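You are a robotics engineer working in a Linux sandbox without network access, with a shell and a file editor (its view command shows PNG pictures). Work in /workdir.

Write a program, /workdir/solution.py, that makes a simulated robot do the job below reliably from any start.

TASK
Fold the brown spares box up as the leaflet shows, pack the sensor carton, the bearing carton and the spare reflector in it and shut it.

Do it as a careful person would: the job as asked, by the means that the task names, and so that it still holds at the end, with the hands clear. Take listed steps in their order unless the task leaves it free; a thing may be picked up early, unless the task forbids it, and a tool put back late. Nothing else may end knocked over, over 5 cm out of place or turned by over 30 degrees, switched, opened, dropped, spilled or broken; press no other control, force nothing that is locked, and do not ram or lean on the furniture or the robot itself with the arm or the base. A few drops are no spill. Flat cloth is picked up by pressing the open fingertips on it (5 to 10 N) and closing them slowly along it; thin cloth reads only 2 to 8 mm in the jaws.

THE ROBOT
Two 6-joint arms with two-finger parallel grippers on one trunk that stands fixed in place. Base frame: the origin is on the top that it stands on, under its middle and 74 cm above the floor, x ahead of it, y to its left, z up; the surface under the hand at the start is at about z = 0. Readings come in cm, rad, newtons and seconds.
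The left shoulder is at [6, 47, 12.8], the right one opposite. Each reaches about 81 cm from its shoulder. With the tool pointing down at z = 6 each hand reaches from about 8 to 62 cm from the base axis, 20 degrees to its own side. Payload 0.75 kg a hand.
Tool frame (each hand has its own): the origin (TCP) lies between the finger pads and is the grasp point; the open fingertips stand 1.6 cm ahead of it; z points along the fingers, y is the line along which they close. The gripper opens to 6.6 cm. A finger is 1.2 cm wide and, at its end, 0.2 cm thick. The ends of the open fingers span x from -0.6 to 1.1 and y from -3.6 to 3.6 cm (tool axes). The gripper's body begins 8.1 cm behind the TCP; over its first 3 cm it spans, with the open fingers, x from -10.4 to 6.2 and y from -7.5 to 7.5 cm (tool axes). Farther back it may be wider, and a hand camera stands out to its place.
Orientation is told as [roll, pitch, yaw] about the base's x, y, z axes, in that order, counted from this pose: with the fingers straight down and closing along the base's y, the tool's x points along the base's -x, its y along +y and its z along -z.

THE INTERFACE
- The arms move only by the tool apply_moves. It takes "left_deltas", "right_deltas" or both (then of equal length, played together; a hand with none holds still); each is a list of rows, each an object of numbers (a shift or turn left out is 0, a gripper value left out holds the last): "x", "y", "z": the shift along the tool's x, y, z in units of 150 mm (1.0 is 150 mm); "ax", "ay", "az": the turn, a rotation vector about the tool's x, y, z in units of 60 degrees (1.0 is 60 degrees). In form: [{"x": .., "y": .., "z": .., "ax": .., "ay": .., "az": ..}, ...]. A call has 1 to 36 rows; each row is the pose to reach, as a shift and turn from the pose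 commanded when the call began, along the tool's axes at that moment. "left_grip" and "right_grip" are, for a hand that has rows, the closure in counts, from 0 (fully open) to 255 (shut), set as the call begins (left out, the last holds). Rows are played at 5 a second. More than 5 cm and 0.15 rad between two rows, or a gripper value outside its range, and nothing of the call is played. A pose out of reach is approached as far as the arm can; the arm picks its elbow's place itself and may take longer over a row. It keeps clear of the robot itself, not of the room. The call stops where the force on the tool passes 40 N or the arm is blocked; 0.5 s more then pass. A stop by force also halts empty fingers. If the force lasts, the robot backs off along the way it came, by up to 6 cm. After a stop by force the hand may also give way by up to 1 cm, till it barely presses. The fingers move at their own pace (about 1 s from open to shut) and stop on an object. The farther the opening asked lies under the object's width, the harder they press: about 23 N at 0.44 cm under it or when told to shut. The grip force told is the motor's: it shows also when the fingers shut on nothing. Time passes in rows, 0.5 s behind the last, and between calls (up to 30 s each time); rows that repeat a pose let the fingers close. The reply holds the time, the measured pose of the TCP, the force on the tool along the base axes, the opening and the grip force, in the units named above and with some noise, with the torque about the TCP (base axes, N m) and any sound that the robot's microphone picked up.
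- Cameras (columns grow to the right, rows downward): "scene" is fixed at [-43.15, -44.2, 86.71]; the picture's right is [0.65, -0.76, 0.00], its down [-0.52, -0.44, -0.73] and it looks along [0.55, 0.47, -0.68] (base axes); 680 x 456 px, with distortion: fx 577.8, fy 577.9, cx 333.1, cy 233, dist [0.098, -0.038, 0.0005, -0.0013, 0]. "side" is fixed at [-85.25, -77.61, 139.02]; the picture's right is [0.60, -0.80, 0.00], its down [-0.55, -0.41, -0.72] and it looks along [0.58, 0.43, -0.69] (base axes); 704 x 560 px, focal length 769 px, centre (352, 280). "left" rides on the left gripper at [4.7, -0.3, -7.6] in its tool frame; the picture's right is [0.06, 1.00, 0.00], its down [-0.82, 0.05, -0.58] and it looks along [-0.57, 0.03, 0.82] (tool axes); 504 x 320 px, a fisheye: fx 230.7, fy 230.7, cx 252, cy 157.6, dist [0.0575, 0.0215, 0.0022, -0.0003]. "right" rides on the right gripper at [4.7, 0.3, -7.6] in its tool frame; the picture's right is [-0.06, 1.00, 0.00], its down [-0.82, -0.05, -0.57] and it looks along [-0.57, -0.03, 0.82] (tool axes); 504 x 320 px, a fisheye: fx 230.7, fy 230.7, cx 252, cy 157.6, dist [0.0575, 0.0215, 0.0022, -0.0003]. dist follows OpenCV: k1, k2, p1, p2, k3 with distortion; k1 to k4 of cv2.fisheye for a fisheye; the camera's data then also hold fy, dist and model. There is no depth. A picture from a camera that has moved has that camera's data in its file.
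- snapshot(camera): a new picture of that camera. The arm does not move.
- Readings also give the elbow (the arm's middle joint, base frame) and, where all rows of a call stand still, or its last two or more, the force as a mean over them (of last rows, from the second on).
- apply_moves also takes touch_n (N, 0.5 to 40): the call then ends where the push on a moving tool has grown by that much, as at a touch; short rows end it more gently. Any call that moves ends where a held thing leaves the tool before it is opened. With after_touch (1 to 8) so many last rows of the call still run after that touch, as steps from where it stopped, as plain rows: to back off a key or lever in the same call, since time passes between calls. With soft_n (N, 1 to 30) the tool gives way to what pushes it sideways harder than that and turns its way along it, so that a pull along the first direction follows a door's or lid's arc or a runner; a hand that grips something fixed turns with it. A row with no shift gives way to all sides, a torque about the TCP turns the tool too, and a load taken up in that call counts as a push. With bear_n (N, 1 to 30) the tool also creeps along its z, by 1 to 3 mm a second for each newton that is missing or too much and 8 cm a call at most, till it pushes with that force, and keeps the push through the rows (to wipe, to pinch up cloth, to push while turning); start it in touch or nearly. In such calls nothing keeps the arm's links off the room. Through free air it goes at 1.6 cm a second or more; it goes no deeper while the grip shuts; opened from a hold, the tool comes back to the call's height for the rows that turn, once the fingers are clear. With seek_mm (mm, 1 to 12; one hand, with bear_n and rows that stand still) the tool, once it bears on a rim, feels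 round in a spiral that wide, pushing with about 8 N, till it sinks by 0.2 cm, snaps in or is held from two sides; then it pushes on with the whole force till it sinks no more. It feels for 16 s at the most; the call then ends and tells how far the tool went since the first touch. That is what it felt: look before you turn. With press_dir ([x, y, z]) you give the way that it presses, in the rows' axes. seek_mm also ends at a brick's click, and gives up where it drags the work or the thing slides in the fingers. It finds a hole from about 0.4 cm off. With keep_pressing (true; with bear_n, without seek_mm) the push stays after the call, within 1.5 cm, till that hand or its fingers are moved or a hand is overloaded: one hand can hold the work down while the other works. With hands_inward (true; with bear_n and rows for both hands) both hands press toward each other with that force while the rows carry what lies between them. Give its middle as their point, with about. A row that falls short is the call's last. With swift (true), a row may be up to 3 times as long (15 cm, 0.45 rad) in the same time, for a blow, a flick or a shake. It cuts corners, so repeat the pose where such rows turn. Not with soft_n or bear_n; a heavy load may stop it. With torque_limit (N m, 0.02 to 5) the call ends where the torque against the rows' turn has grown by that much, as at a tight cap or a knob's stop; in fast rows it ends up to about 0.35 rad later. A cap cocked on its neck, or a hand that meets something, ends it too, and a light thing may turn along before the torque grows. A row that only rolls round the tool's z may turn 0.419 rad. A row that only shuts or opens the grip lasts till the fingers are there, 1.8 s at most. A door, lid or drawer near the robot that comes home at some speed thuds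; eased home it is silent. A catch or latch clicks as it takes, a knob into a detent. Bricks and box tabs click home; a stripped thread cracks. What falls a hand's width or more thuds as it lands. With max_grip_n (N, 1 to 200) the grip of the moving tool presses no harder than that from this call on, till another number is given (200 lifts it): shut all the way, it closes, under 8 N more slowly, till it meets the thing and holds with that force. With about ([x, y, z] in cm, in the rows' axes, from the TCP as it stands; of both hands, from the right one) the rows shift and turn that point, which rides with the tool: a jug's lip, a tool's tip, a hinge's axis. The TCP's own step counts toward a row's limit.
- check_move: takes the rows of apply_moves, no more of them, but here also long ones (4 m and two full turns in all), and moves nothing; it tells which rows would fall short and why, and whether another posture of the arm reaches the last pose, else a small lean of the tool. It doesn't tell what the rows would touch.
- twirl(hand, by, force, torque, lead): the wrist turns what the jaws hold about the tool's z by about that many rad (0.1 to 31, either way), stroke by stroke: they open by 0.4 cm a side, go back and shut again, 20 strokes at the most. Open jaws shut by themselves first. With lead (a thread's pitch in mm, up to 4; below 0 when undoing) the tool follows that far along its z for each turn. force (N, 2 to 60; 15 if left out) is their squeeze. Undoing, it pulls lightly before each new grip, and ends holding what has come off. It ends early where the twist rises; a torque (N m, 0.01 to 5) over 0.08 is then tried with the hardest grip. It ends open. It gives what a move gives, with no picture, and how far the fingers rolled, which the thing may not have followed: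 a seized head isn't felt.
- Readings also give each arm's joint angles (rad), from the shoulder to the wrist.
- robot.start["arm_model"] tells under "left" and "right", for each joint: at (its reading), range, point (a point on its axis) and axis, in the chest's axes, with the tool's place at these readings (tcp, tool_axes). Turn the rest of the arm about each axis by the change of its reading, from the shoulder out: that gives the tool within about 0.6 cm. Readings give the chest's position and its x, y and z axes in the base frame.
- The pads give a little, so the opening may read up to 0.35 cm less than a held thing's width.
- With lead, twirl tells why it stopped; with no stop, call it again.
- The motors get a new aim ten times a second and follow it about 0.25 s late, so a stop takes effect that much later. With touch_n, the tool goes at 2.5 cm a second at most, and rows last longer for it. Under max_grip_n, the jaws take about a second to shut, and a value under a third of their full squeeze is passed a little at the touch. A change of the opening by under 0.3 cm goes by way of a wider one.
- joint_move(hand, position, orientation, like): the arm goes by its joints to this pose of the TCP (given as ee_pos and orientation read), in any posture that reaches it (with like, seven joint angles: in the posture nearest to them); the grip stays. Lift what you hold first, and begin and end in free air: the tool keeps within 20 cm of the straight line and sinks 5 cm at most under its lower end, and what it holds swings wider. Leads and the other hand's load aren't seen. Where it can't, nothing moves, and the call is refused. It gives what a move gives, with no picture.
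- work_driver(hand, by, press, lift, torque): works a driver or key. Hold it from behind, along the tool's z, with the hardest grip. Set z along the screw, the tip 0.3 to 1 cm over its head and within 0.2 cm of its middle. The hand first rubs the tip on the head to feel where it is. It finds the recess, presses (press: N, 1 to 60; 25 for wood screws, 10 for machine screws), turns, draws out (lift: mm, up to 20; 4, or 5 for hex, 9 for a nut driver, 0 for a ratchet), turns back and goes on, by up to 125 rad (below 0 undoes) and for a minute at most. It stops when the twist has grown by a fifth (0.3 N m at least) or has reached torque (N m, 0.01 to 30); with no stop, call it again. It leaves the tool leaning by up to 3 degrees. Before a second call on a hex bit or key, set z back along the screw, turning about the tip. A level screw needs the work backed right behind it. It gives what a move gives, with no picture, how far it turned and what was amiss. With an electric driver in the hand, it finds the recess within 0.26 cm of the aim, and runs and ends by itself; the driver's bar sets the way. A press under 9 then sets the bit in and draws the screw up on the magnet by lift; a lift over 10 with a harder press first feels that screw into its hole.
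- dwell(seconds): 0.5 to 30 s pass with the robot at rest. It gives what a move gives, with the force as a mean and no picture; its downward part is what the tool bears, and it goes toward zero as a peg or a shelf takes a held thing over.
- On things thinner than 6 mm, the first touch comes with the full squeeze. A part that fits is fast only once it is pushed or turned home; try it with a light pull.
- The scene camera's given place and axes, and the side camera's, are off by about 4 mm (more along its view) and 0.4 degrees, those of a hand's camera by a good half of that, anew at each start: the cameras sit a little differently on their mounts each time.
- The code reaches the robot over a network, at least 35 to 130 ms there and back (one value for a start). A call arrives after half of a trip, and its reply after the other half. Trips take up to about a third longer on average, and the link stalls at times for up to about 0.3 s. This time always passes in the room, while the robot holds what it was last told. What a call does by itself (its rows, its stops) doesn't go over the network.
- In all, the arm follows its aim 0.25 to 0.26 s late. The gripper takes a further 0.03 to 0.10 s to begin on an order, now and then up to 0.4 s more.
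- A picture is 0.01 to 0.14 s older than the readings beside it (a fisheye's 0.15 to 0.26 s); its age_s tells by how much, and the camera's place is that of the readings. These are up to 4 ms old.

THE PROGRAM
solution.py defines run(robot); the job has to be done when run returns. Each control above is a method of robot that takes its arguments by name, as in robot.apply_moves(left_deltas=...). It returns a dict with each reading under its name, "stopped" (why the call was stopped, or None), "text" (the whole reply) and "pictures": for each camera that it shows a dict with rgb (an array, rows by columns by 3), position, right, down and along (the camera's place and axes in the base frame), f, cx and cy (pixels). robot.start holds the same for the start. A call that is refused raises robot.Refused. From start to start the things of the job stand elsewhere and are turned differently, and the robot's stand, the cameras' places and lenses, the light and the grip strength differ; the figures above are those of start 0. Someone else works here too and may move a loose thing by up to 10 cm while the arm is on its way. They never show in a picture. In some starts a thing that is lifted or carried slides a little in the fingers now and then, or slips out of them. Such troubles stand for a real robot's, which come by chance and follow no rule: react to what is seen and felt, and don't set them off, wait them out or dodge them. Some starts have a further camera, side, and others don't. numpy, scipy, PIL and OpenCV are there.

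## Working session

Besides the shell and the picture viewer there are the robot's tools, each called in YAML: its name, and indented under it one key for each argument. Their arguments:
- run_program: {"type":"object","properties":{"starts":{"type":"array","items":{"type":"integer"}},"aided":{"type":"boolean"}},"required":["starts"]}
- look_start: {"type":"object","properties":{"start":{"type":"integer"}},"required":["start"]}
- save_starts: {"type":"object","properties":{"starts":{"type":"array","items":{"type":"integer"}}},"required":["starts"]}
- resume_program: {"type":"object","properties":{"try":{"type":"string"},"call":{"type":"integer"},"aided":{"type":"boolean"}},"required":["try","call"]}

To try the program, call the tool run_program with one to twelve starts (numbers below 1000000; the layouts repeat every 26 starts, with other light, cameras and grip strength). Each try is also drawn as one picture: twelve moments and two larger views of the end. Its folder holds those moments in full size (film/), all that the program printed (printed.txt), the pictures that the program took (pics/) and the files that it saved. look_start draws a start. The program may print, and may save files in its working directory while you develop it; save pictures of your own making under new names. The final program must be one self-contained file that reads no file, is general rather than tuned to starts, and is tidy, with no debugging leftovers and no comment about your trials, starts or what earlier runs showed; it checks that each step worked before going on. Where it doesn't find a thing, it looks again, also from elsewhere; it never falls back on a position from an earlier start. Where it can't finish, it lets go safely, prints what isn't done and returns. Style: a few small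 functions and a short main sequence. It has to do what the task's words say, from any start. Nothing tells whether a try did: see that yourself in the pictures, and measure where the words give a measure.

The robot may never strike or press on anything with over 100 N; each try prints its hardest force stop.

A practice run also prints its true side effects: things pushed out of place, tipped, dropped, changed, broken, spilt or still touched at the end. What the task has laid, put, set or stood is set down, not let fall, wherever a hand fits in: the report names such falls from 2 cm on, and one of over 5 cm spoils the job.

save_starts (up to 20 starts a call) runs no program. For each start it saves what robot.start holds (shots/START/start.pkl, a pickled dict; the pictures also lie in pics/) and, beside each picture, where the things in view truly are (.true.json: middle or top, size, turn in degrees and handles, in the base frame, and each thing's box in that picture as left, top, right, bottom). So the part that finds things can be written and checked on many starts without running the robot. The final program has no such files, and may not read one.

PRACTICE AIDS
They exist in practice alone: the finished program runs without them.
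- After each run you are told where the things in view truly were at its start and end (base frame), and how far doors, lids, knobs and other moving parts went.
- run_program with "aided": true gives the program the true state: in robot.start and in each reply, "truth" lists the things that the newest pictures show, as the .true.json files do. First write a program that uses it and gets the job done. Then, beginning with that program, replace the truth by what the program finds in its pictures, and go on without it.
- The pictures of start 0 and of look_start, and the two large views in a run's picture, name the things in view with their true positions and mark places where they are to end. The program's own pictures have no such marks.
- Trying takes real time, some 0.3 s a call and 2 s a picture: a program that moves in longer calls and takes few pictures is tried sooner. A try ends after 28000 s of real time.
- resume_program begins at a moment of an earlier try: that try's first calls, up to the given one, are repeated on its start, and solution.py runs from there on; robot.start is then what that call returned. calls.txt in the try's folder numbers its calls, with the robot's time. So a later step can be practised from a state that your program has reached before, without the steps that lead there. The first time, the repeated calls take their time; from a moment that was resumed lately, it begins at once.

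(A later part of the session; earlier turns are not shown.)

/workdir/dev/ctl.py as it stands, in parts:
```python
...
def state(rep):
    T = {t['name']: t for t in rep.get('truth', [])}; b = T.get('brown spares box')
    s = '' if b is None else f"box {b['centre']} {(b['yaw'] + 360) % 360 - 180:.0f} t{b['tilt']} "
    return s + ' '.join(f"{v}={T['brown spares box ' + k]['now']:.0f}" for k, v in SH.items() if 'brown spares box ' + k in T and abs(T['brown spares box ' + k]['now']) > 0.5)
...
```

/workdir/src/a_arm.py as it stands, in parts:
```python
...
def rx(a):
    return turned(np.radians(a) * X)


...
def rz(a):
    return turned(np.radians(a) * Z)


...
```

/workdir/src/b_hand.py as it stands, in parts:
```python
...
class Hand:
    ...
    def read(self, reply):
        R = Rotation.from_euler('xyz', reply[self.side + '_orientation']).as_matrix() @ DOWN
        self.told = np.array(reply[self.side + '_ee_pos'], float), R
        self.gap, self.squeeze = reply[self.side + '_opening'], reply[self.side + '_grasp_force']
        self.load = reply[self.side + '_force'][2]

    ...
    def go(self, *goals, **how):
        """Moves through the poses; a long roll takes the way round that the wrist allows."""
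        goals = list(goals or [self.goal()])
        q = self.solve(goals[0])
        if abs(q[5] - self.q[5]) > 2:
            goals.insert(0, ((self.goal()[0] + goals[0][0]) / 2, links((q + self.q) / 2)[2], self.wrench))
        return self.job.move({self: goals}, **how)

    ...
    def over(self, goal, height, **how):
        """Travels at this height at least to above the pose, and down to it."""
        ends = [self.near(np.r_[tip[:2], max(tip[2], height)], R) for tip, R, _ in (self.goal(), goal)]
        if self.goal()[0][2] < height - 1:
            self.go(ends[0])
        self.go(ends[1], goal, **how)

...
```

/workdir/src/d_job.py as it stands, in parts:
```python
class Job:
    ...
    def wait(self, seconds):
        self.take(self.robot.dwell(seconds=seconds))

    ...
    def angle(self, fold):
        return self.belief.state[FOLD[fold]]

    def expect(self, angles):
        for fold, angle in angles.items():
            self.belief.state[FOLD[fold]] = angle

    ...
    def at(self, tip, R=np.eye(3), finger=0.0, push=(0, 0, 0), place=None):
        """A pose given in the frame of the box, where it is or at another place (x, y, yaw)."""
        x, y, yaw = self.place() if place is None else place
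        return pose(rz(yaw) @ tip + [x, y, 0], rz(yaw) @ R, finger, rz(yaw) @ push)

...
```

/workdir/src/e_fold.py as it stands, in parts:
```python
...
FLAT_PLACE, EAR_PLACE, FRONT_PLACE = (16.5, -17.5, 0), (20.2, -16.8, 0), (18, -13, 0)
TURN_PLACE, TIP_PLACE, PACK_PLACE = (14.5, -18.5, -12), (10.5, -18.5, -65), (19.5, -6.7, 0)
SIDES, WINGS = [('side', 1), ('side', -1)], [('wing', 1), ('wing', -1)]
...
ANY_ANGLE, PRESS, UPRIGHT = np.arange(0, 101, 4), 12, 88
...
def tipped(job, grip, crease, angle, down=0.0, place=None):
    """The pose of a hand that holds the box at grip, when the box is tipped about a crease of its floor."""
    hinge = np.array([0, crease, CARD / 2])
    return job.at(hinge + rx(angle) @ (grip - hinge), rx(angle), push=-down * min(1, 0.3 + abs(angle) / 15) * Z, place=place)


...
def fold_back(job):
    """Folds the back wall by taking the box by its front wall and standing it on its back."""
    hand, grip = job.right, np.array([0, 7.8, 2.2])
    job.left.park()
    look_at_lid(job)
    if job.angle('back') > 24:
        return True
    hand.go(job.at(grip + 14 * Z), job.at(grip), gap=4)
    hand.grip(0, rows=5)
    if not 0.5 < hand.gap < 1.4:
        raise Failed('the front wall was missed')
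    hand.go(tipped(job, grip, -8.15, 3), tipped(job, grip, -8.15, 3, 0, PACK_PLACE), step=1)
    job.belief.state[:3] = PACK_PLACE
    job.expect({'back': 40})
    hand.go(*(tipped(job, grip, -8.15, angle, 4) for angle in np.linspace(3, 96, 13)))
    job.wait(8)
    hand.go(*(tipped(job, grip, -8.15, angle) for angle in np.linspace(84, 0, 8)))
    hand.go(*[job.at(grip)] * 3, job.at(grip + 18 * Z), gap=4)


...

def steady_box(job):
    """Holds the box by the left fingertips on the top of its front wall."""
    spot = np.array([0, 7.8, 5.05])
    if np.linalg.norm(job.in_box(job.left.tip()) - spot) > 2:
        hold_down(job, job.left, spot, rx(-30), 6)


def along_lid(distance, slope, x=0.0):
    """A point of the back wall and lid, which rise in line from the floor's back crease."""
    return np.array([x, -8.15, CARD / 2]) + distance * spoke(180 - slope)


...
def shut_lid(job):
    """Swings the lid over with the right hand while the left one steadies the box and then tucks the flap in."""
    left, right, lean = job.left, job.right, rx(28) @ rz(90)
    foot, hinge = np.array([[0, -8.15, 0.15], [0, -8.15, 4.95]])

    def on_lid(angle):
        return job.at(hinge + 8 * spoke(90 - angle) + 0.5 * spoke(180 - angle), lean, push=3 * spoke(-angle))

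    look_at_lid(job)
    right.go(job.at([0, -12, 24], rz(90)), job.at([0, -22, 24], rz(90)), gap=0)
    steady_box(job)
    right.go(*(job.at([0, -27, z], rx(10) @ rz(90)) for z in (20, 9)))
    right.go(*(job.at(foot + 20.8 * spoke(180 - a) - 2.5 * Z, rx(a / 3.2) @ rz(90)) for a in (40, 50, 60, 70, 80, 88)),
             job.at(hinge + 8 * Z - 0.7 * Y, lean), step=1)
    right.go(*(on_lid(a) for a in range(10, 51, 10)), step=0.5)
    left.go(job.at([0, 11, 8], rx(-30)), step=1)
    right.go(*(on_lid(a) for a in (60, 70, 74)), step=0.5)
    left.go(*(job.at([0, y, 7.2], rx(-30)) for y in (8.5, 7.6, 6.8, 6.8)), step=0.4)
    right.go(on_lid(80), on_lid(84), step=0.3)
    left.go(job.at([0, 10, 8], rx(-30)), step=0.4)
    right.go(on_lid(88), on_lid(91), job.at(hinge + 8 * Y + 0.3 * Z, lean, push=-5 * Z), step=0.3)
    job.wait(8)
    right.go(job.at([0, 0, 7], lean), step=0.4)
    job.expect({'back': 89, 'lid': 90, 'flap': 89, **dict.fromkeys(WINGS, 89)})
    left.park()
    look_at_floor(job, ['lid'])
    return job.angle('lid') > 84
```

```bash
cd /workdir && cat src/f_pack.py src/g_main.py src/z_dev.py
```

```text
SPARES = {}
# ---------------------------------------------------------------------------------------------- the job

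FIRST_VIEWS = {'right': [pose([17, -22, 15], rz(90)), pose([14, -16, 15], rz(10))],
               'left': [pose([18, 2, 15], rx(-10) @ rz(-90)), pose([16, -3, 15], rx(-22) @ rz(-10))]}
MORE_VIEWS = {'right': [pose([22, -18, 14], rz(165)), pose([23, -14, 6], ry(-30) @ rz(90)),
                        pose([11, -22, 6], ry(30) @ rz(90)), pose([22, -14, 12], rz(-60))],
              'left': [pose([22, -2, 12], rx(-10) @ rz(-165)), pose([16, -7, 7], rx(-5) @ rz(-30)),
                       pose([15, -2, 8], rx(-28))]}


def let_go(job):
    """Opens the hands, draws them back and parks them."""
    for hand in job.left, job.right:
        for retreat in (lambda: hand.back_off(0.6), lambda: hand.grip(min(hand.gap + 1.5, OPEN) * (hand.gap > 0.1)),
                        lambda: hand.back_off(6), hand.settle, hand.park):
            try:
                retreat()
            except (Failed, job.robot.Refused):
                continue


def persist(job, step, *arguments):
    """Repeats a step till it finds its work done, and tells whether it came to that."""
    for _ in range(7):
        try:
            if step(job, *arguments):
                return True
        except (Failed, job.robot.Refused):
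            let_go(job)
    return False


def clear_hands(job):
    job.left.park()
    job.right.park()
    return True


STEPS = [('finding the blank', clear_hands), ('finding the blank', calibrate, FIRST_VIEWS),
         ('placing the blank', slide_blank), ('placing the blank', calibrate, MORE_VIEWS),
         *(('the sides', fold_side, side) for side in SIDES),
         ('the ears', carry, EAR_PLACE), *(('the ears', fold_ear, ear) for ear in EARS),
         ('the front wall', crease_front), ('the front wall', carry, TURN_PLACE, FRONT_PLACE),
         ('the front wall', roll_front), ('the front wall', latch_front), ('the back wall', fold_back),
         *(('the wings', fold_wing, wing) for wing in WINGS), ('the flap', fold_flap),
         *((f'packing the {name}', pack, name) for name in SPARES),
         ('shutting the lid', shut_lid), ('clearing the hands', clear_hands)]


def run(robot):
    job = Job(robot)
    for i, (_, *step) in enumerate(STEPS):
        if not persist(job, *step):
            let_go(job)
            print('Not done:', ', '.join(dict.fromkeys(name for name, *_ in STEPS[i:])))
            return


# ======== development add-on
import pickle, sys, time, traceback
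np.set_printoptions(precision=2, suppress=True, linewidth=250)
_log = open('log.txt', 'w'); _dat = open('dat.pkl', 'wb'); _lk = open('looks.pkl', 'wb'); _raw = open('raw.pkl', 'wb')
def LOG(*a): print(*a, file=_log, flush=True)
SH = {'left side': ('S+', ('side', 1)), 'right side': ('S-', ('side', -1)), 'left front ear': ('FE+', ('front ear', 1)), 'right front ear': ('FE-', ('front ear', -1)), 'left back ear': ('BE+', ('back ear', 1)), 'right back ear': ('BE-', ('back ear', -1)), 'front wall': ('FW', 'front'), 'wall top': ('WT', 'top'), 'inner wall': ('IW', 'inner'), 'back wall': ('BW', 'back'), 'lid': ('LID', 'lid'), 'left lid wing': ('W+', ('wing', 1)), 'right lid wing': ('W-', ('wing', -1)), 'lid flap': ('FL', 'flap')}
class D: calls = 0; T = {}; shown = {}; box = None; job = None; items = {}
def note(rep):
    for t in rep.get('truth') or []:
        if t['name'][17:] in SH and 'now' in t: D.T[SH[t['name'][17:]][0]] = t['now']
        elif t['name'] == 'brown spares box':
            yaw = t['yaw'] % 360 - 180; D.T['t'] = t['tilt']; D.box = np.r_[t['centre'][:2] + (rz(yaw) @ Y)[:2] * 8.15 * (1 - cos(t['tilt'])) * (1 if D.T.get('FW', 0) > 80 else -1), yaw]
        elif t['name'] in ('sensor carton', 'bearing carton', 'spare reflector'): D.items[t['name']] = (*t['centre'], t['yaw'], t['tilt'])
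class Proxy:
    def __init__(s, r): s.r, s.start, s.Refused = r, r.start, r.Refused; note(r.start)
    def __getattr__(s, n):
        def f(**k):
            fr = [x for x in traceback.extract_stack()[:-1] if x.name not in ('go', 'move', 'wait', 'over', 'grip', 'back_off', '<lambda>', '<listcomp>')][-1]
            try: rep = getattr(s.r, n)(**k)
            except s.Refused as e: LOG('!! REFUSED', fr.name, fr.lineno, e); raise
            D.calls += 1; note(rep); D.at = f'{fr.name}:{fr.lineno}'
            if n == 'apply_moves': D.hands = [h for h in ('left', 'right') if h + '_deltas' in k]
            return rep
        return f
_take = Job.take
def take(s, rep):
    _take(s, rep); o = []
    for h in getattr(D, 'hands', []):
        a = getattr(s, h); pickle.dump((D.calls, h, a.aim, a.told, a.way, a.wrench, rep[h + '_force'], rep[h + '_torque'], rep['stopped']), _raw); _raw.flush(); B = rz(-s.place()[2]); f = lambda v, n=1: ','.join(f'{x:.{n}f}' for x in v)
        o.append(f"{h[0]} {f(s.in_box(a.tip()))} e{f(B @ (a.tip() - a.goal()[0]))} F{f(B @ rep[h + '_force'], 0)} w{a.gap:.2f}/{a.squeeze:.0f}")
    if D.box is not None and np.abs((D.box - D.shown.get('box', 0)) / [.25, .25, 1.5]).max() > 1: o.append('box ' + ','.join(f'{x:.1f}' for x in D.box)); D.shown['box'] = D.box
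    for k, v in D.T.items():
        if abs(v - D.shown.get(k, 0)) > 1.6: o.append(f'{k}={v:.0f}'); D.shown[k] = v
    for k, v in D.items.items():
        if np.abs((np.array(v) - D.shown.get(k, 0)) / [.3, .3, .3, 4, 4]).max() > 1: o.append(f'{k[:3]}{v}'.replace(' ', '')); D.shown[k] = np.array(v)
    LOG(' ', D.calls, D.at, *o)
    for l in rep['text'].split('\n'):
        if l and not l.startswith(('time_s', 'left_', 'right_', 'chest', 'left joints', 'right joints', 'stops so')): LOG('!!', D.calls, D.at, l[:130])
    return rep
Job.take = take
_pic = Job.picture
def pic(s, hand=None):
    p = _pic(s, hand); p['call'] = D.calls; p['way'] = hand.way.copy() if hand else None; p['true'] = (D.box, dict(D.T), dict(D.items))
    pickle.dump(('pic', {k: cv2.imencode('.png', v)[1] if k == 'rgb' else v for k, v in p.items() if k != 'kinds'}, s.belief.state.copy()), _lk); _lk.flush()
    return p
Job.picture = pic
_fit = Belief.fit
def fit(s, pictures, *a):
    D.fit = r = _fit(s, pictures, *a)
    if sys._getframe(1).f_code.co_name != 'track': LOG('C', pictures[0]['name'], r[0], round(r[1], 2), s.state[:3] - (0 if D.box is None else D.box), (s.state[OFFSET.get(pictures[0]['name'], SLACK)] * 1000).round(), (s.state[SLACK] * 1000).round())
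    return r
Belief.fit = fit
_track = Belief.track
def track(s, pictures, unsure):
    pickle.dump(('track', [p['call'] for p in pictures], unsure, s.state.copy(), s.spread.copy()), _lk); _lk.flush()
    ok = _track(s, pictures, unsure); T = dict(D.T); T['BW'] = T.get('BW', 0) - T.get('t', 0)
    LOG('V', D.calls, 'ok' if ok else 'LOST', D.fit[0], round(D.fit[1], 2), s.state[:3].round(1), '' if D.box is None else (s.state[:3] - D.box).round(1), *(f'{n}={s.state[FOLD[k]]:.0f}' + (f'/{T.get(n, 0):.0f}' if D.T else '') for n, k in [*SH.values(), ('t', 'floor')] if k in unsure or D.T and abs(s.state[FOLD[k]] - T.get(n, 0)) > 4))
    return ok
Belief.track = track
_init = Failed.__init__
def finit(s, *a):
    D.fails = getattr(D, 'fails', 0) + 1
    if D.fails > MAXFAIL: raise SystemExit
    LOG('!! FAILED', D.calls, *[str(x)[:60] for x in a], [f'{x.name}:{x.lineno}' for x in traceback.extract_stack()[-5:-1]]); _init(s, *a)
Failed.__init__ = finit
MAXFAIL = 1
def run(robot):
    try: _run(robot)
    except SystemExit: LOG('## CUT')
def _run(robot):
    D.job = job = Job(Proxy(robot)); first = 0
    if RESUME:
        first, D.calls, job.belief.state, job.belief.spread, hands, extra, D.T = pickle.loads(RESUME); job.__dict__.update(extra); D.shown = dict(D.T)
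        for h, d in zip((job.left, job.right), hands): h.__dict__.update(d)
    if 'experiment' in globals(): return experiment(job)
    for i, (name, *step) in list(enumerate(STEPS + [('end', lambda job: True)]))[first:]:
        pickle.dump((i, D.calls, job.belief.state, job.belief.spread, [{k: v for k, v in h.__dict__.items() if k != 'job'} for h in (job.left, job.right)], {k: v for k, v in job.__dict__.items() if k not in ('robot', 'belief', 'left', 'right')}, D.T), _dat); _dat.flush()
        LOG('#', i, D.calls, step[0].__name__, str(step[1:])[:20], time.strftime('%H:%M:%S'))
        if i >= UNTIL: return
        D.n = 0
        def once(job, *a, f=step[0]):
            D.n += 1
            if D.n > (8 if f in (fold_side, slide_blank) else 3): raise SystemExit
            return f(job, *a)
        if not persist(job, once, *step[1:]):
            LOG('## GAVE UP'); let_go(job); print('Not done:', name); return
```

```bash
cd /workdir && ls runs | tail -8 && ls runs/060_start3 runs/060_start3/film && ./C 060_start3 300 340
```

```text
054_start3
054_start6
055_start3
056_start3
057_start3
058_start3
059_start3
060_start3
runs/060_start3:
calls.txt
dat.pkl
film
film.png
log.txt
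looks.pkl
pics
printed.txt
raw.pkl
solution.py

runs/060_start3/film:
00_612s.png
01_645s.png
02_645s.png
03_684s.png
04_721s.png
05_723s.png
06_723s.png
07_761s.png
08_761s.png
09_799s.png
10_799s.png
11_830s.png
  311 park:196 l 0.1,8.0,19.9 e0.1,-0.0,-0.1 F-1,4,-2 w0.00/25 box 17.8,-12.9,-1.0 sen(13.1,16.1,1.5,176.0,0) bea(14.1,24.0,1.4,176.0,0) spa(15.1,31.9,1.3,169.0,0)
  312 park:196 l 13.8,58.1,22.1 e0.3,-0.1,0.1 F-2,-0,-2 w0.00/25
  313 view:538 r -0.1,-14.8,21.6 e0.1,-0.1,-0.4 F1,-1,-2 w4.05/0
  314 view:538 r -0.0,-10.0,21.5 e-0.0,-0.0,-0.5 F0,-2,-1 w6.60/0
  315 view:539 r -0.0,-10.0,21.5 e-0.0,-0.0,-0.5 F-1,-2,-1 w6.60/0
V 317 ok 293 1.0 [ 18.2 -13.   -0.3] [ 0.4 -0.1  0.7] BW=1/-6
  318 fold_back:865 r -0.1,7.9,2.4 e-0.1,0.1,0.2 F0,1,1 w3.99/0
  319 fold_back:866 r -0.1,7.8,2.3 e-0.1,0.0,0.1 F1,1,4 w0.84/34
  320 fold_back:869 r 1.0,13.9,3.1 e-0.2,-0.0,0.1 F-2,-4,-0 w0.84/33 box 18.7,-6.7,-1.0 BW=-0
  321 fold_back:872 r 0.0,-11.7,16.0 e0.0,0.1,0.2 F1,-2,6 w0.90/33 box 19.0,-7.9,0.0 t=90 BE+=90 BW=90 BE-=90
  322 fold_back:873 r 0.0,-11.8,16.0 e0.0,0.0,0.2 F1,-1,8 w0.90/33
  323 fold_back:874 r -0.0,7.8,2.3 e-0.0,0.0,0.1 F-0,-4,-0 w0.84/33 box 19.0,-6.6,-1.0 t=0 IW=101 WT=79 BE+=87 BW=10 BE-=88
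  324 fold_back:875 r -0.0,7.7,20.3 e-0.0,-0.1,0.1 F-1,-5,-3 w4.05/0 t=2 BW=12
  325 view:538 r -0.0,7.7,22.1 e-0.0,-0.1,0.1 F-1,-5,-2 w4.05/0
  326 view:538 r 0.0,-10.0,22.1 e0.0,-0.0,0.1 F0,3,1 w6.60/0 LID=-3
  327 view:539 r -0.0,-10.0,22.1 e-0.0,-0.0,0.1 F1,3,2 w6.60/0
V 329 ok 309 0.99 [19.2 -6.8 -0.2] [ 0.2 -0.2  0.8] BW=9/10
  330 fold_back:865 r -0.1,7.8,2.2 e-0.1,-0.0,0.0 F0,0,1 w3.99/0
  331 fold_back:866 r -0.1,7.8,2.1 e-0.1,-0.0,-0.1 F1,-1,1 w0.84/33
  332 fold_back:869 r 0.1,7.9,2.7 e-0.1,0.1,-0.4 F0,-0,-2 w0.84/33 box 19.3,-6.5,-1.0 t=4
  333 fold_back:872 r -0.0,-11.7,16.0 e-0.0,0.1,0.2 F-0,-1,11 w0.87/33 box 19.1,-7.9,0.0 t=92 BE+=91 LID=2 BW=91 BE-=91
  334 fold_back:873 r -0.0,-11.8,16.0 e-0.0,0.1,0.2 F-0,0,9 w0.87/33 BE+=97 BE-=97
  335 fold_back:874 r -0.0,7.8,2.1 e-0.0,-0.0,-0.1 F-1,-4,-2 w0.84/32 box 19.1,-6.6,-1.0 t=0 BE+=87 BW=9 BE-=88
  336 fold_back:875 r 0.0,7.8,20.1 e0.0,-0.0,-0.1 F-2,-4,-2 w4.02/0 t=2 BW=11
  337 view:538 r 0.1,7.8,22.0 e0.1,-0.0,-0.0 F-1,-4,-2 w4.02/0
  338 view:538 r -0.0,-9.9,22.0 e-0.0,0.1,-0.0 F-0,3,0 w6.60/0 LID=-3
  339 view:539 r -0.0,-9.9,22.0 e-0.0,0.1,-0.0 F0,3,0 w6.60/0
V 341 ok 312 1.0 [19.5 -6.7 -0.4] [ 0.3 -0.2  0.6] BW=9/9
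```

View /workdir/start0/pics/000_side.png

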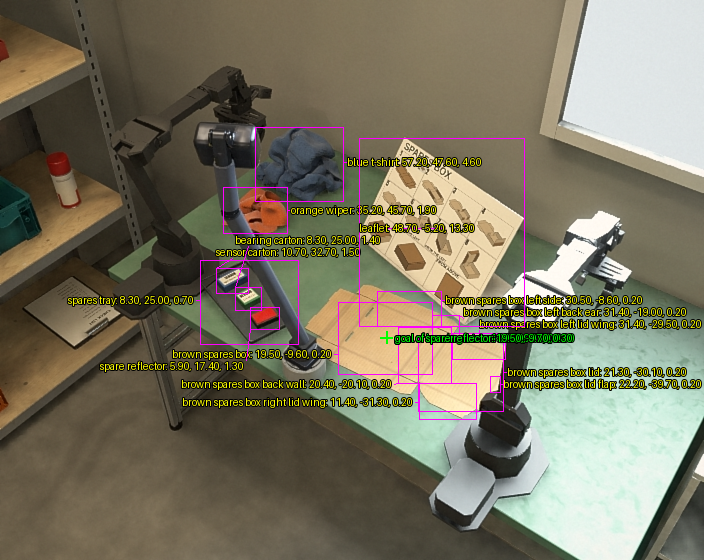

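View /workdir/runs/060_start3/film/11_830s.png

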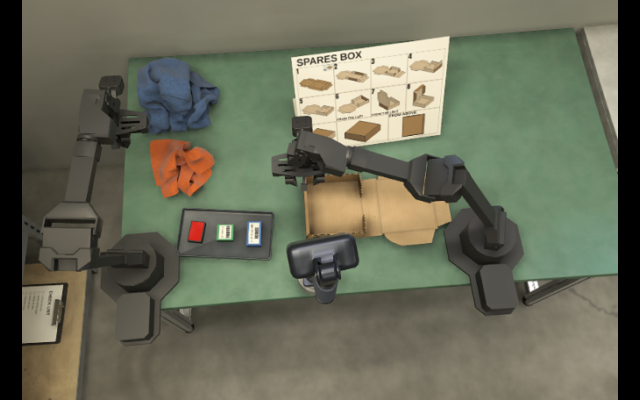

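```bash
cd /workdir && python3 - <<'E'
import re
p='src/e_fold.py'; s=open(p).read()
old=s[s.index("    hand.go(tipped(job, grip, -8.15, 3), tipped(job, grip, -8.15, 3, 0, PACK_PLACE), step=1)"):s.index("    hand.go(*[job.at(grip)] * 3, job.at(grip + 18 * Z), gap=4)")]
new='''    hand.go(*(tipped(job, grip, -8.15, angle) for angle in (8, 16, 24)), tipped(job, grip, -8.15, 24, 0, BACK_PLACE), step=1)
    job.belief.state[:3] = BACK_PLACE
    hand.go(*(tipped(job, grip, -8.15, angle, 4) for angle in np.linspace(24, 96, 10)))
    job.wait(8)
    hand.go(*(tipped(job, grip, -8.15, angle) for angle in np.linspace(84, 20, 7)))
    job.belief.state[:3] = PACK_PLACE
    job.expect({'back': 36})
    hand.go(tipped(job, grip, -8.15, 10), tipped(job, grip, -8.15, 0), step=1)
'''
s=s.replace(old,new).replace("TURN_PLACE, TIP_PLACE, PACK_PLACE = (14.5, -18.5, -12), (10.5, -18.5, -65), (19.5, -6.7, 0)","TURN_PLACE, TIP_PLACE = (14.5, -18.5, -12), (10.5, -18.5, -65)\nBACK_PLACE, PACK_PLACE = (18, 0, 0), (19.5, -6.7, 0)")
open(p,'w').write(s)
E
./mk 19 058_start3 15
```

```text
resume at call 310
```

resume_program:
  try: "058_start3"
  call: 310
  aided: true

```text
start 3: the program ran to its end; ended at 902 s after 79 calls; force stops 0; side effects: spares box roll is still touched; picture: runs/061_start3/film.png
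truly, at the start (base frame, cm): brown spares box middle [12.8, -22.0, 0.2], turned 171.0 degrees; sensor carton middle [13.1, 16.1, 1.5], turned 176.0 degrees; brown spares box inside top [12.8, -22.1, 0.3], turned 171.0 degrees; bearing carton middle [14.1, 24.0, 1.4], turned 176.0 degrees; spare reflector middle [15.1, 31.9, 1.3], turned 169.0 degrees; brown spares box left front ear middle [25.4, -13.0, 0.2], turned to -0.0 degrees (shut 90.0, open 0.0); brown spares box inner wall middle [15.2, -6.1, 0.2], turned to 0.0 degrees (shut 90.0, open 0.0); orange wiper middle [35.2, 35.7, 1.9], its own corners [[25.3, 33.6, 2.6], [26.5, 41.3, 0.1], [45.1, 45.6, 0.1], [32.3, 31.2, 1.0]], 28% lying open; brown spares box wall top middle [14.8, -8.8, 0.2], turned to -0.0 degrees (shut 90.0, open 0.0); brown spares box front wall middle [14.4, -11.5, 0.2], turned to -0.0 degrees (shut 90.0, open 0.0); blue t-shirt middle [57.2, 37.6, 4.6], its own corners (two of the hem, then the upper outer ends) [[47.3, 41.9, 0.2], [50.5, 40.0, 0.1], [47.5, 33.6, 3.1], [47.5, 35.1, 0.4]], the middle of its top edge [63.0, 35.4, 7.9], 13% lying open; leaflet middle [48.3, -19.1, 13.3], turned -86.0 degrees; spares tray middle [14.1, 24.0, 0.7], turned 173.0 degrees; brown spares box left side middle [23.8, -23.6, 0.2], turned to 0.0 degrees (shut 90.0, open 0.0); brown spares box right front ear middle [3.5, -9.7, 0.2], turned to -0.0 degrees (shut 90.0, open 0.0); brown spares box right side middle [1.9, -20.3, 0.2], turned to 0.0 degrees (shut 90.0, open 0.0)
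truly, at the end (base frame, cm): brown spares box middle [19.0, -6.9, 0.2], turned 180.0 degrees; sensor carton middle [13.1, 16.1, 1.5], turned 176.0 degrees; brown spares box inside top [19.0, -7.1, 0.3], turned 180.0 degrees; bearing carton middle [14.1, 24.0, 1.4], turned 176.0 degrees; spare reflector middle [15.1, 31.9, 1.3], turned 169.0 degrees; brown spares box wall top middle [19.0, 0.9, 5.0], turned to 79.8 degrees (shut 90.0, open 0.0); brown spares box front wall middle [19.0, 1.3, 2.6], turned to 89.5 degrees (shut 90.0, open 0.0); brown spares box inner wall middle [19.0, 0.6, 2.7], turned to 99.2 degrees (shut 90.0, open 0.0); brown spares box left side middle [27.7, -6.9, 2.6], turned to 88.7 degrees (shut 90.0, open 0.0); brown spares box right side middle [10.3, -6.9, 2.6], turned to 88.7 degrees (shut 90.0, open 0.0); brown spares box left back ear middle [25.0, -14.8, 2.6], turned to 87.8 degrees (shut 90.0, open 0.0); brown spares box right back ear middle [13.0, -14.8, 2.6], turned to 88.8 degrees (shut 90.0, open 0.0); brown spares box back wall middle [19.0, -17.3, 1.1], turned to 23.6 degrees (shut 90.0, open 0.0); brown spares box right lid wing middle [10.6, -26.1, 6.9], turned to 84.1 degrees (shut 90.0, open 0.0); brown spares box lid middle [19.0, -26.5, 5.1], turned to -0.5 degrees (shut 90.0, open 0.0); brown spares box left lid wing middle [27.4, -26.1, 6.9], turned to 82.7 degrees (shut 90.0, open 0.0)
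truly, parts that move: brown spares box left front ear turns from 90 (shut) to 0 (open) degrees: -0 at the start, -0 to -0 on the way, -0 at the end; brown spares box inner wall turns from 90 (shut) to 0 (open) degrees: 0 at the start, 0 to 100.8 on the way, 99.2 at the end; brown spares box wall top turns from 90 (shut) to 0 (open) degrees: -0 at the start, -0 to 81.7 on the way, 79.8 at the end; brown spares box front wall turns from 90 (shut) to 0 (open) degrees: -0 at the start, -0 to 90.5 on the way, 89.5 at the end; brown spares box left side turns from 90 (shut) to 0 (open) degrees: 0 at the start, 0 to 88.9 on the way, 88.7 at the end; brown spares box right front ear turns from 90 (shut) to 0 (open) degrees: -0 at the start, -0 to -0 on the way, -0 at the end; brown spares box right side turns from 90 (shut) to 0 (open) degrees: 0 at the start, 0 to 88.9 on the way, 88.7 at the end; brown spares box left back ear turns from 90 (shut) to 0 (open) degrees: 87.1 at the start, 86.9 to 89.7 on the way, 87.8 at the end
```

```bash
cd /workdir; ./C 061_start3 318 400
```

```text
  318 fold_back:866 r -0.2,7.8,2.3 e-0.2,0.0,0.1 F-0,0,1 w3.99/0
  319 fold_back:867 r -0.3,7.8,2.1 e-0.3,-0.0,-0.1 F-0,-0,5 w0.84/33
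  320 fold_back:870 r -0.3,18.4,8.4 e-0.0,-0.1,-0.1 F-2,-3,0 w0.84/33 box 17.7,-0.5,-1.0 t=21 LID=8 BW=13
  321 fold_back:872 r -0.2,-11.8,16.0 e-0.2,0.1,0.2 F-1,-1,8 w0.90/33 box 17.6,-1.5,0.0 t=90 BE+=90 LID=-0 BW=90 BE-=90
  322 fold_back:873 r -0.2,-11.9,16.0 e-0.2,-0.0,0.2 F-1,-2,10 w0.90/33
  323 fold_back:874 r -0.2,6.1,7.5 e-0.2,-0.1,-0.1 F-1,-4,-0 w0.84/33 box 17.3,-0.1,0.0 t=19 IW=100 BE+=87 BW=37 BE-=88
  324 fold_back:877 r -0.1,7.7,2.3 e-0.1,-0.1,0.1 F-1,-3,0 w0.84/33 box 18.9,-6.7,0.0 t=1
  325 fold_back:878 r -0.2,7.8,20.1 e-0.2,-0.0,-0.1 F-1,-5,-2 w4.02/0 WT=80
  326 view:538 r -0.2,7.8,21.9 e-0.2,-0.0,-0.1 F-1,-5,-3 w4.02/0
  327 view:538 r -0.1,-10.0,22.1 e-0.1,-0.0,0.1 F1,3,1 w6.60/0
  328 view:539 r -0.1,-10.0,22.0 e-0.1,-0.0,0.0 F0,2,1 w6.60/0
V 330 ok 302 0.99 [19.1 -6.8 -0. ] [ 0.2 -0.1 -0. ] BW=37/37
# 16 330 fold_wing [('wing', 1)] 22:07:02
  331 view:538 r 0.1,-10.0,21.9 e0.1,-0.0,-0.1 F1,3,1 w6.60/0
  332 view:539 r 0.1,-10.0,21.9 e0.1,-0.0,-0.1 F1,3,0 w6.60/0
V 334 ok 303 0.99 [19.1 -6.9 -0. ] [ 0.2 -0.2 -0. ] BW=37/37 W+=3/1
  335 hold_down:639 l 0.2,7.8,6.0 e0.2,-0.0,-0.1 F1,-0,1 w0.00/25
  336 hold_down:640 l 0.1,7.7,5.1 e0.1,-0.1,0.1 F0,3,14 w0.00/25
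  337 raise_lid:904 r 10.6,-21.8,8.2 e-0.1,0.3,0.1 F-0,0,0 w4.50/0
  338 raise_lid:905 r 10.9,-6.7,16.3 e-0.1,0.0,0.1 F-3,-4,-2 w4.50/1 BE+=89 LID=5 BW=85
  339 raise_lid:906 r 10.4,-8.6,16.4 e-0.6,0.2,0.2 F1,2,1 w0.18/33
  340 fold_wing:925 r 10.5,-7.4,16.4 e-0.1,-0.0,0.1 F-2,-3,1 w0.18/33 W+=28
  341 fold_wing:925 r 9.8,-6.6,16.4 e0.1,-0.2,0.1 F-2,-3,-0 w0.18/33 W+=57
  342 fold_wing:925 r 8.6,-6.3,16.4 e0.3,-0.2,0.2 F5,2,2 w0.18/34 W+=87 BW=87
  343 fold_wing:925 r 7.4,-6.6,16.4 e0.5,-0.2,0.2 F4,4,1 w0.18/33 W+=118 FL=-4
  344 fold_wing:925 r 6.9,-8.2,16.5 e1.1,-0.8,0.3 F5,0,3 w0.30/33 W+=139 LID=-2 FL=-13
  345 fold_wing:926 r 6.9,-8.2,16.5 e1.1,-0.8,0.3 F6,-1,3 w0.30/33
  346 fold_wing:928 r 8.8,-6.4,16.5 e0.4,-0.3,0.3 F0,-6,1 w0.18/32 W+=86 LID=-0 FL=-4 BE-=89
  347 fold_wing:929 r 8.3,-4.1,22.9 e-0.2,0.2,-0.0 F-2,-4,-2 w2.97/0 W+=83 BW=37
  348 view:538 r -0.2,-9.9,22.0 e-0.2,0.1,-0.0 F1,3,1 w6.57/0
  349 view:539 r -0.2,-9.9,22.0 e-0.2,0.1,-0.0 F1,3,1 w6.57/0
V 351 ok 287 1.0 [19.3 -7.   1.3] [ 0.3 -0.2  0.3] BW=36/37 W+=83/83
# 17 351 fold_wing [('wing', -1)] 22:08:00
  352 view:538 r -0.2,-10.0,22.0 e-0.2,0.0,-0.0 F1,1,-0 w6.57/0
  353 view:539 r -0.2,-10.0,22.0 e-0.2,0.0,-0.0 F1,0,-0 w6.57/0
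V 355 ok 282 0.99 [19.2 -7.   1.3] [ 0.2 -0.2  0.3] BW=36/37 W-=1/0
  356 raise_lid:904 r -10.4,-22.4,7.9 e0.4,-0.1,0.0 F-0,1,1 w4.47/0 BW=33
  357 raise_lid:905 r -10.9,-6.8,16.2 e0.1,-0.1,-0.1 F0,-3,-1 w4.50/0 LID=5 BW=83
  358 raise_lid:906 r -10.8,-8.8,16.2 e0.2,-0.0,0.0 F-0,3,-1 w0.18/33 LID=7
  359 fold_wing:925 r -10.6,-7.4,16.2 e0.0,0.0,0.0 F0,-3,-0 w0.18/33 W-=28
  360 fold_wing:925 r -9.6,-6.4,16.3 e0.0,0.0,0.1 F-0,-4,0 w0.18/33 W-=59
  361 fold_wing:925 r -8.2,-6.0,16.3 e0.0,0.0,0.1 F0,-3,-1 w0.18/33 BW=81 W-=89
  362 fold_wing:925 r -6.9,-6.4,16.3 e0.0,0.0,0.1 F2,2,-0 w0.18/33 BW=83 W-=119
  363 fold_wing:925 r -6.6,-7.4,16.3 e-0.7,0.0,0.0 F-1,2,-0 w0.24/33 LID=2 FL=-15 W-=142
  364 fold_wing:926 r -6.6,-7.5,16.2 e-0.7,-0.1,0.0 F-1,0,1 w0.24/33 box 18.8,-6.8,-2.0
  365 fold_wing:928 r -8.6,-6.0,16.2 e-0.2,0.0,-0.1 F-1,2,2 w0.18/33 FL=-4 W-=87
  366 fold_wing:929 r -8.2,-4.4,23.0 e0.2,-0.1,-0.0 F-1,-3,-2 w2.97/0 LID=-1 BW=37 W-=84
  367 view:538 r 0.1,-10.0,22.1 e0.1,-0.0,0.1 F2,2,2 w6.57/0
  368 view:539 r 0.1,-10.0,22.1 e0.1,-0.0,0.1 F1,2,2 w6.57/0
V 370 ok 279 1.0 [19.2 -7.   0. ] [ 0.3 -0.1  1. ] BW=36/37 W-=85/84 FL=0/-4
# 18 370 fold_flap [] 22:09:00
  371 view:538 r 0.1,-10.0,22.0 e0.1,-0.0,-0.0 F1,2,2 w6.57/0
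  372 view:539 r 0.1,-10.0,21.9 e0.1,-0.0,-0.1 F2,2,2 w6.57/0
V 374 ok 282 1.0 [19.2 -7.1  0. ] [ 0.3 -0.2  1. ] BW=36/37 FL=-1/-4
  375 raise_lid:904 r -0.1,-26.9,11.5 e-0.1,0.0,0.1 F-0,1,2 w4.47/0
  376 raise_lid:905 r -0.0,-6.9,21.4 e-0.0,-0.0,0.0 F-1,-2,-1 w4.50/0 LID=5 BW=84
  377 raise_lid:906 r -0.3,-8.9,21.5 e-0.3,0.1,0.0 F0,3,1 w0.18/33 FL=0
  378 fold_flap:946 r -0.3,-13.8,20.6 e-0.3,0.3,0.1 F-1,3,2 w0.18/32 box 19.0,-6.9,0.0 FL=25
  379 fold_flap:946 r -0.3,-19.9,17.1 e-0.3,0.2,0.1 F0,2,0 w0.18/33 FL=62
  380 fold_flap:946 r -0.1,-24.5,11.4 e-0.1,0.1,0.1 F-3,-0,2 w0.18/33 LID=1 BW=30 FL=100
  381 fold_flap:946 r -0.0,-26.9,4.4 e-0.0,0.0,0.1 F-1,2,2 w0.18/33 BW=11 FL=137
  382 fold_flap:947 r -0.0,-26.9,4.3 e-0.0,0.0,0.1 F-0,-1,1 w0.18/33
  383 fold_flap:949 r -0.0,-25.3,11.4 e-0.0,-0.1,0.1 F0,-1,0 w0.18/33 FL=76
  384 fold_flap:950 r -0.0,-23.0,19.0 e-0.0,0.0,-0.0 F-1,-1,-1 w3.99/0
  385 view:538 r -0.1,-23.0,21.9 e-0.1,0.1,-0.1 F-0,0,-1 w3.99/0
  386 view:538 r -0.2,-9.8,22.0 e-0.2,0.2,-0.0 F-1,-2,-1 w6.60/0 BW=24
  387 view:539 r -0.2,-9.8,22.0 e-0.2,0.2,-0.0 F-0,-2,-2 w6.60/0
V 389 ok 279 0.98 [19.3 -7.1  0.4] [ 0.3 -0.2  0.4] BW=24/24 FL=76/76
# 19 389 shut_lid [] 22:10:06
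```

View /workdir/runs/061_start3/film.png

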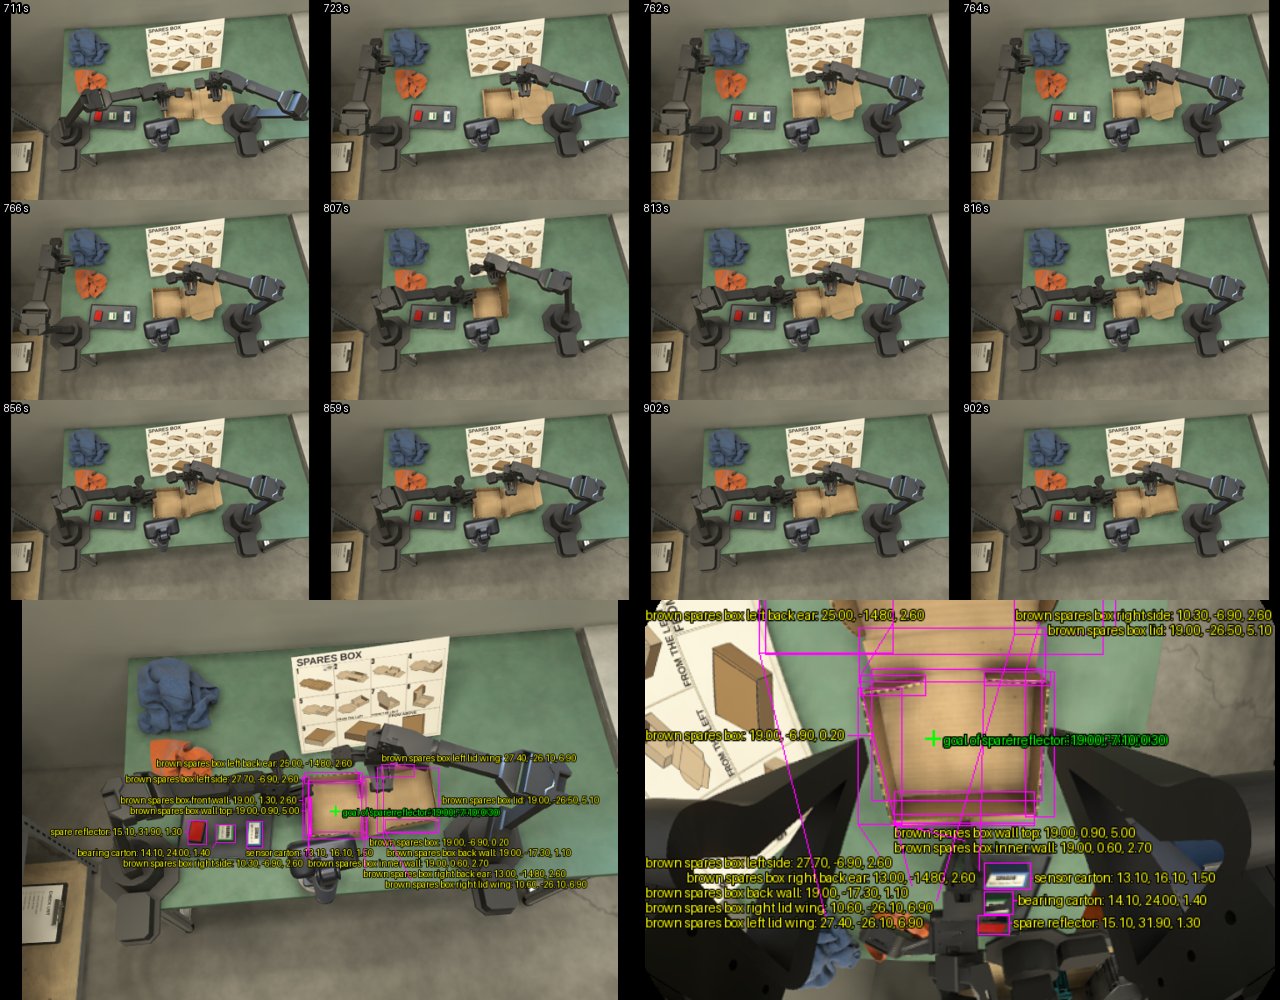

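```bash
cd /workdir && python3 - <<'E'
p='src/e_fold.py'; s=open(p).read()
old=s[s.index("    right.go(job.at([0, -12, 24], rz(90)), job.at([0, -22, 24], rz(90)), gap=0)"):s.index("    right.go(*(on_lid(a) for a in range(10, 51, 10)), step=0.5)")]
new='''    steady_box(job)
    right.over(behind(job.angle('back'), 1.5), 22, gap=0)
    right.go(*(behind(slope) for slope in np.linspace(job.angle('back'), UPRIGHT, 7)),
             job.at(hinge + 8 * Z - 0.7 * Y, lean), step=1)
'''
s=s.replace(old,new).replace('''    foot, hinge = np.array([[0, -8.15, 0.15], [0, -8.15, 4.95]])

    def on_lid''','''    hinge = along_lid(4.8, 90)

    def behind(slope, room=0):
        return job.at(along_lid(20.8, slope) - [0, room, 2.5], rx(slope / 3.2) @ rz(90))

    def on_lid''')
open(p,'w').write(s)
E
./mk 20 061_start3 19
```

```text
resume at call 389
```

resume_program:
  try: "061_start3"
  call: 389
  aided: true

```text
start 3: the program ran to its end; ended at 953 s after 22 calls; force stops 0; side effects: none; picture: runs/062_start3/film.png
truly, at the start (base frame, cm): brown spares box middle [12.8, -22.0, 0.2], turned 171.0 degrees; sensor carton middle [13.1, 16.1, 1.5], turned 176.0 degrees; brown spares box inside top [12.8, -22.1, 0.3], turned 171.0 degrees; bearing carton middle [14.1, 24.0, 1.4], turned 176.0 degrees; spare reflector middle [15.1, 31.9, 1.3], turned 169.0 degrees; brown spares box left front ear middle [25.4, -13.0, 0.2], turned to -0.0 degrees (shut 90.0, open 0.0); brown spares box inner wall middle [15.2, -6.1, 0.2], turned to 0.0 degrees (shut 90.0, open 0.0); orange wiper middle [35.2, 35.7, 1.9], its own corners [[25.3, 33.6, 2.6], [26.5, 41.3, 0.1], [45.1, 45.6, 0.1], [32.3, 31.2, 1.0]], 28% lying open; brown spares box wall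 top middle [14.8, -8.8, 0.2], turned to -0.0 degrees (shut 90.0, open 0.0); brown spares box front wall middle [14.4, -11.5, 0.2], turned to -0.0 degrees (shut 90.0, open 0.0); blue t-shirt middle [57.2, 37.6, 4.6], its own corners (two of the hem, then the upper outer ends) [[47.3, 41.9, 0.2], [50.5, 40.0, 0.1], [47.5, 33.6, 3.1], [47.5, 35.1, 0.4]], the middle of its top edge [63.0, 35.4, 7.9], 13% lying open; leaflet middle [48.3, -19.1, 13.3], turned -86.0 degrees; spares tray middle [14.1, 24.0, 0.7], turned 173.0 degrees; brown spares box left side middle [23.8, -23.6, 0.2], turned to 0.0 degrees (shut 90.0, open 0.0); brown spares box right front ear middle [3.5, -9.7, 0.2], turned to -0.0 degrees (shut 90.0, open 0.0); brown spares box right side middle [1.9, -20.3, 0.2], turned to 0.0 degrees (shut 90.0, open 0.0)
truly, at the end (base frame, cm): brown spares box middle [19.0, -6.4, 0.2], turned -180.0 degrees; sensor carton middle [13.1, 16.1, 1.5], turned 176.0 degrees; brown spares box inside top [19.0, -6.6, 0.3], turned -180.0 degrees; bearing carton middle [14.1, 24.0, 1.4], turned 176.0 degrees; spare reflector middle [15.1, 31.9, 1.3], turned 169.0 degrees; brown spares box lid middle [19.0, -7.0, 4.6], turned to 94.0 degrees (shut 90.0, open 0.0); brown spares box back wall middle [19.0, -14.6, 2.6], turned to 88.4 degrees (shut 90.0, open 0.0); brown spares box left back ear middle [25.0, -14.2, 2.6], turned to 89.5 degrees (shut 90.0, open 0.0); brown spares box right back ear middle [13.0, -14.3, 2.6], turned to 89.5 degrees (shut 90.0, open 0.0); brown spares box wall top middle [19.0, 1.4, 5.0], turned to 80.0 degrees (shut 90.0, open 0.0); brown spares box left lid wing middle [27.3, -6.8, 2.8], turned to 87.8 degrees (shut 90.0, open 0.0); brown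 spares box right lid wing middle [10.7, -6.8, 2.8], turned to 87.8 degrees (shut 90.0, open 0.0); brown spares box left side middle [27.7, -6.4, 2.6], turned to 89.6 degrees (shut 90.0, open 0.0); brown spares box right side middle [10.3, -6.4, 2.6], turned to 89.6 degrees (shut 90.0, open 0.0); brown spares box inner wall middle [19.0, 1.1, 2.7], turned to 99.1 degrees (shut 90.0, open 0.0); brown spares box lid flap middle [19.0, 0.6, 2.3], turned to 85.9 degrees (shut 90.0, open 0.0)
truly, parts that move: brown spares box left front ear turns from 90 (shut) to 0 (open) degrees: -0 at the start, -0 to -0 on the way, -0 at the end; brown spares box inner wall turns from 90 (shut) to 0 (open) degrees: 0 at the start, 0 to 100.8 on the way, 99.1 at the end; brown spares box wall top turns from 90 (shut) to 0 (open) degrees: -0 at the start, -0 to 81.7 on the way, 80 at the end; brown spares box front wall turns from 90 (shut) to 0 (open) degrees: -0 at the start, -0 to 90.5 on the way, 89.5 at the end; brown spares box left side turns from 90 (shut) to 0 (open) degrees: 0 at the start, 0 to 89.6 on the way, 89.6 at the end; brown spares box right front ear turns from 90 (shut) to 0 (open) degrees: -0 at the start, -0 to -0 on the way, -0 at the end; brown spares box right side turns from 90 (shut) to 0 (open) degrees: 0 at the start, 0 to 89.6 on the way, 89.6 at the end; brown spares box left back ear turns from 90 (shut) to 0 (open) degrees: 87.1 at the start, 86.9 to 90.1 on the way, 89.5 at the end
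```

```bash
cd /workdir && ./C 062_start3 389 420
```

```text
  390 view:538 r 0.1,-9.9,22.0 e0.1,0.1,-0.0 F0,1,0 w6.60/0 box 19.0,-6.9,0.0 sen(13.1,16.1,1.5,176.0,0) bea(14.1,24.0,1.4,176.0,0) spa(15.1,31.9,1.3,169.0,0)
  391 view:539 r 0.1,-9.9,22.0 e0.1,0.1,-0.0 F0,2,-0 w6.60/0
V 393 ok 279 0.98 [19.2 -7.1  0.5] [ 0.2 -0.2  0.5] BW=24/24
  394 shut_lid:966 r 0.1,-28.8,6.2 e0.1,-0.2,0.1 F-0,1,1 w0.00/25
  395 shut_lid:967 r -0.0,-9.0,12.9 e-0.0,-0.2,-0.0 F0,0,1 w0.00/25 LID=7 BW=85 FL=81
  396 shut_lid:969 r 0.1,-2.7,10.3 e0.1,-0.3,-0.2 F-0,-4,1 w0.00/26 W+=85 BE+=90 LID=47 BW=90
  397 shut_lid:970 l 0.1,11.0,7.9 e0.1,0.0,-0.1 F1,-3,-1 w0.00/26 box 19.0,-6.4,0.0 LID=45
  398 shut_lid:971 r 0.1,-0.7,7.6 e0.1,-0.1,-0.0 F-0,-1,4 w0.00/26 box 19.1,-6.0,0.0 W+=87 LID=68 W-=87
  399 shut_lid:972 l 0.4,7.0,7.0 e0.4,0.2,-0.2 F-1,4,-1 w0.00/25 FL=114
  400 shut_lid:973 r 0.1,-0.5,7.0 e0.1,-0.3,0.7 F-2,-9,18 w0.00/26 LID=73 FL=112
  401 shut_lid:974 l -0.0,10.0,7.9 e-0.0,-0.0,-0.1 F1,-2,1 w0.00/25 LID=84 BW=88 FL=93
  402 shut_lid:975 r 0.1,-0.5,5.0 e0.1,-0.4,-0.3 F0,-1,8 w0.00/26 LID=94 FL=86
  403 shut_lid:976 r 0.1,-0.5,5.0 e0.1,-0.4,-0.3 F1,0,9 w0.00/26
  404 shut_lid:977 r 0.2,-0.2,7.2 e0.2,-0.2,0.2 F1,-0,-2 w0.00/26 box 19.0,-6.4,0.0
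  405 park:196 l 0.1,10.0,20.0 e0.1,0.0,0.0 F-1,-1,-0 w0.00/26
  406 park:196 l 13.1,52.0,22.0 e-0.1,0.0,0.0 F-1,-1,-2 w0.00/25
  407 view:538 r 0.1,-0.3,15.2 e0.1,-0.3,0.2 F1,0,-2 w0.00/26
  408 view:538 r 0.1,-3.2,15.1 e0.1,-0.2,0.1 F0,-3,-1 w6.54/0
  409 view:539 r 0.1,-3.2,15.1 e0.1,-0.2,0.1 F-1,-3,-2 w6.54/0
V 411 ok 191 0.99 [19.3 -6.6  0.6] [ 0.3 -0.2  0.6] LID=88/94
# 20 411 clear_hands [] 22:23:24
```

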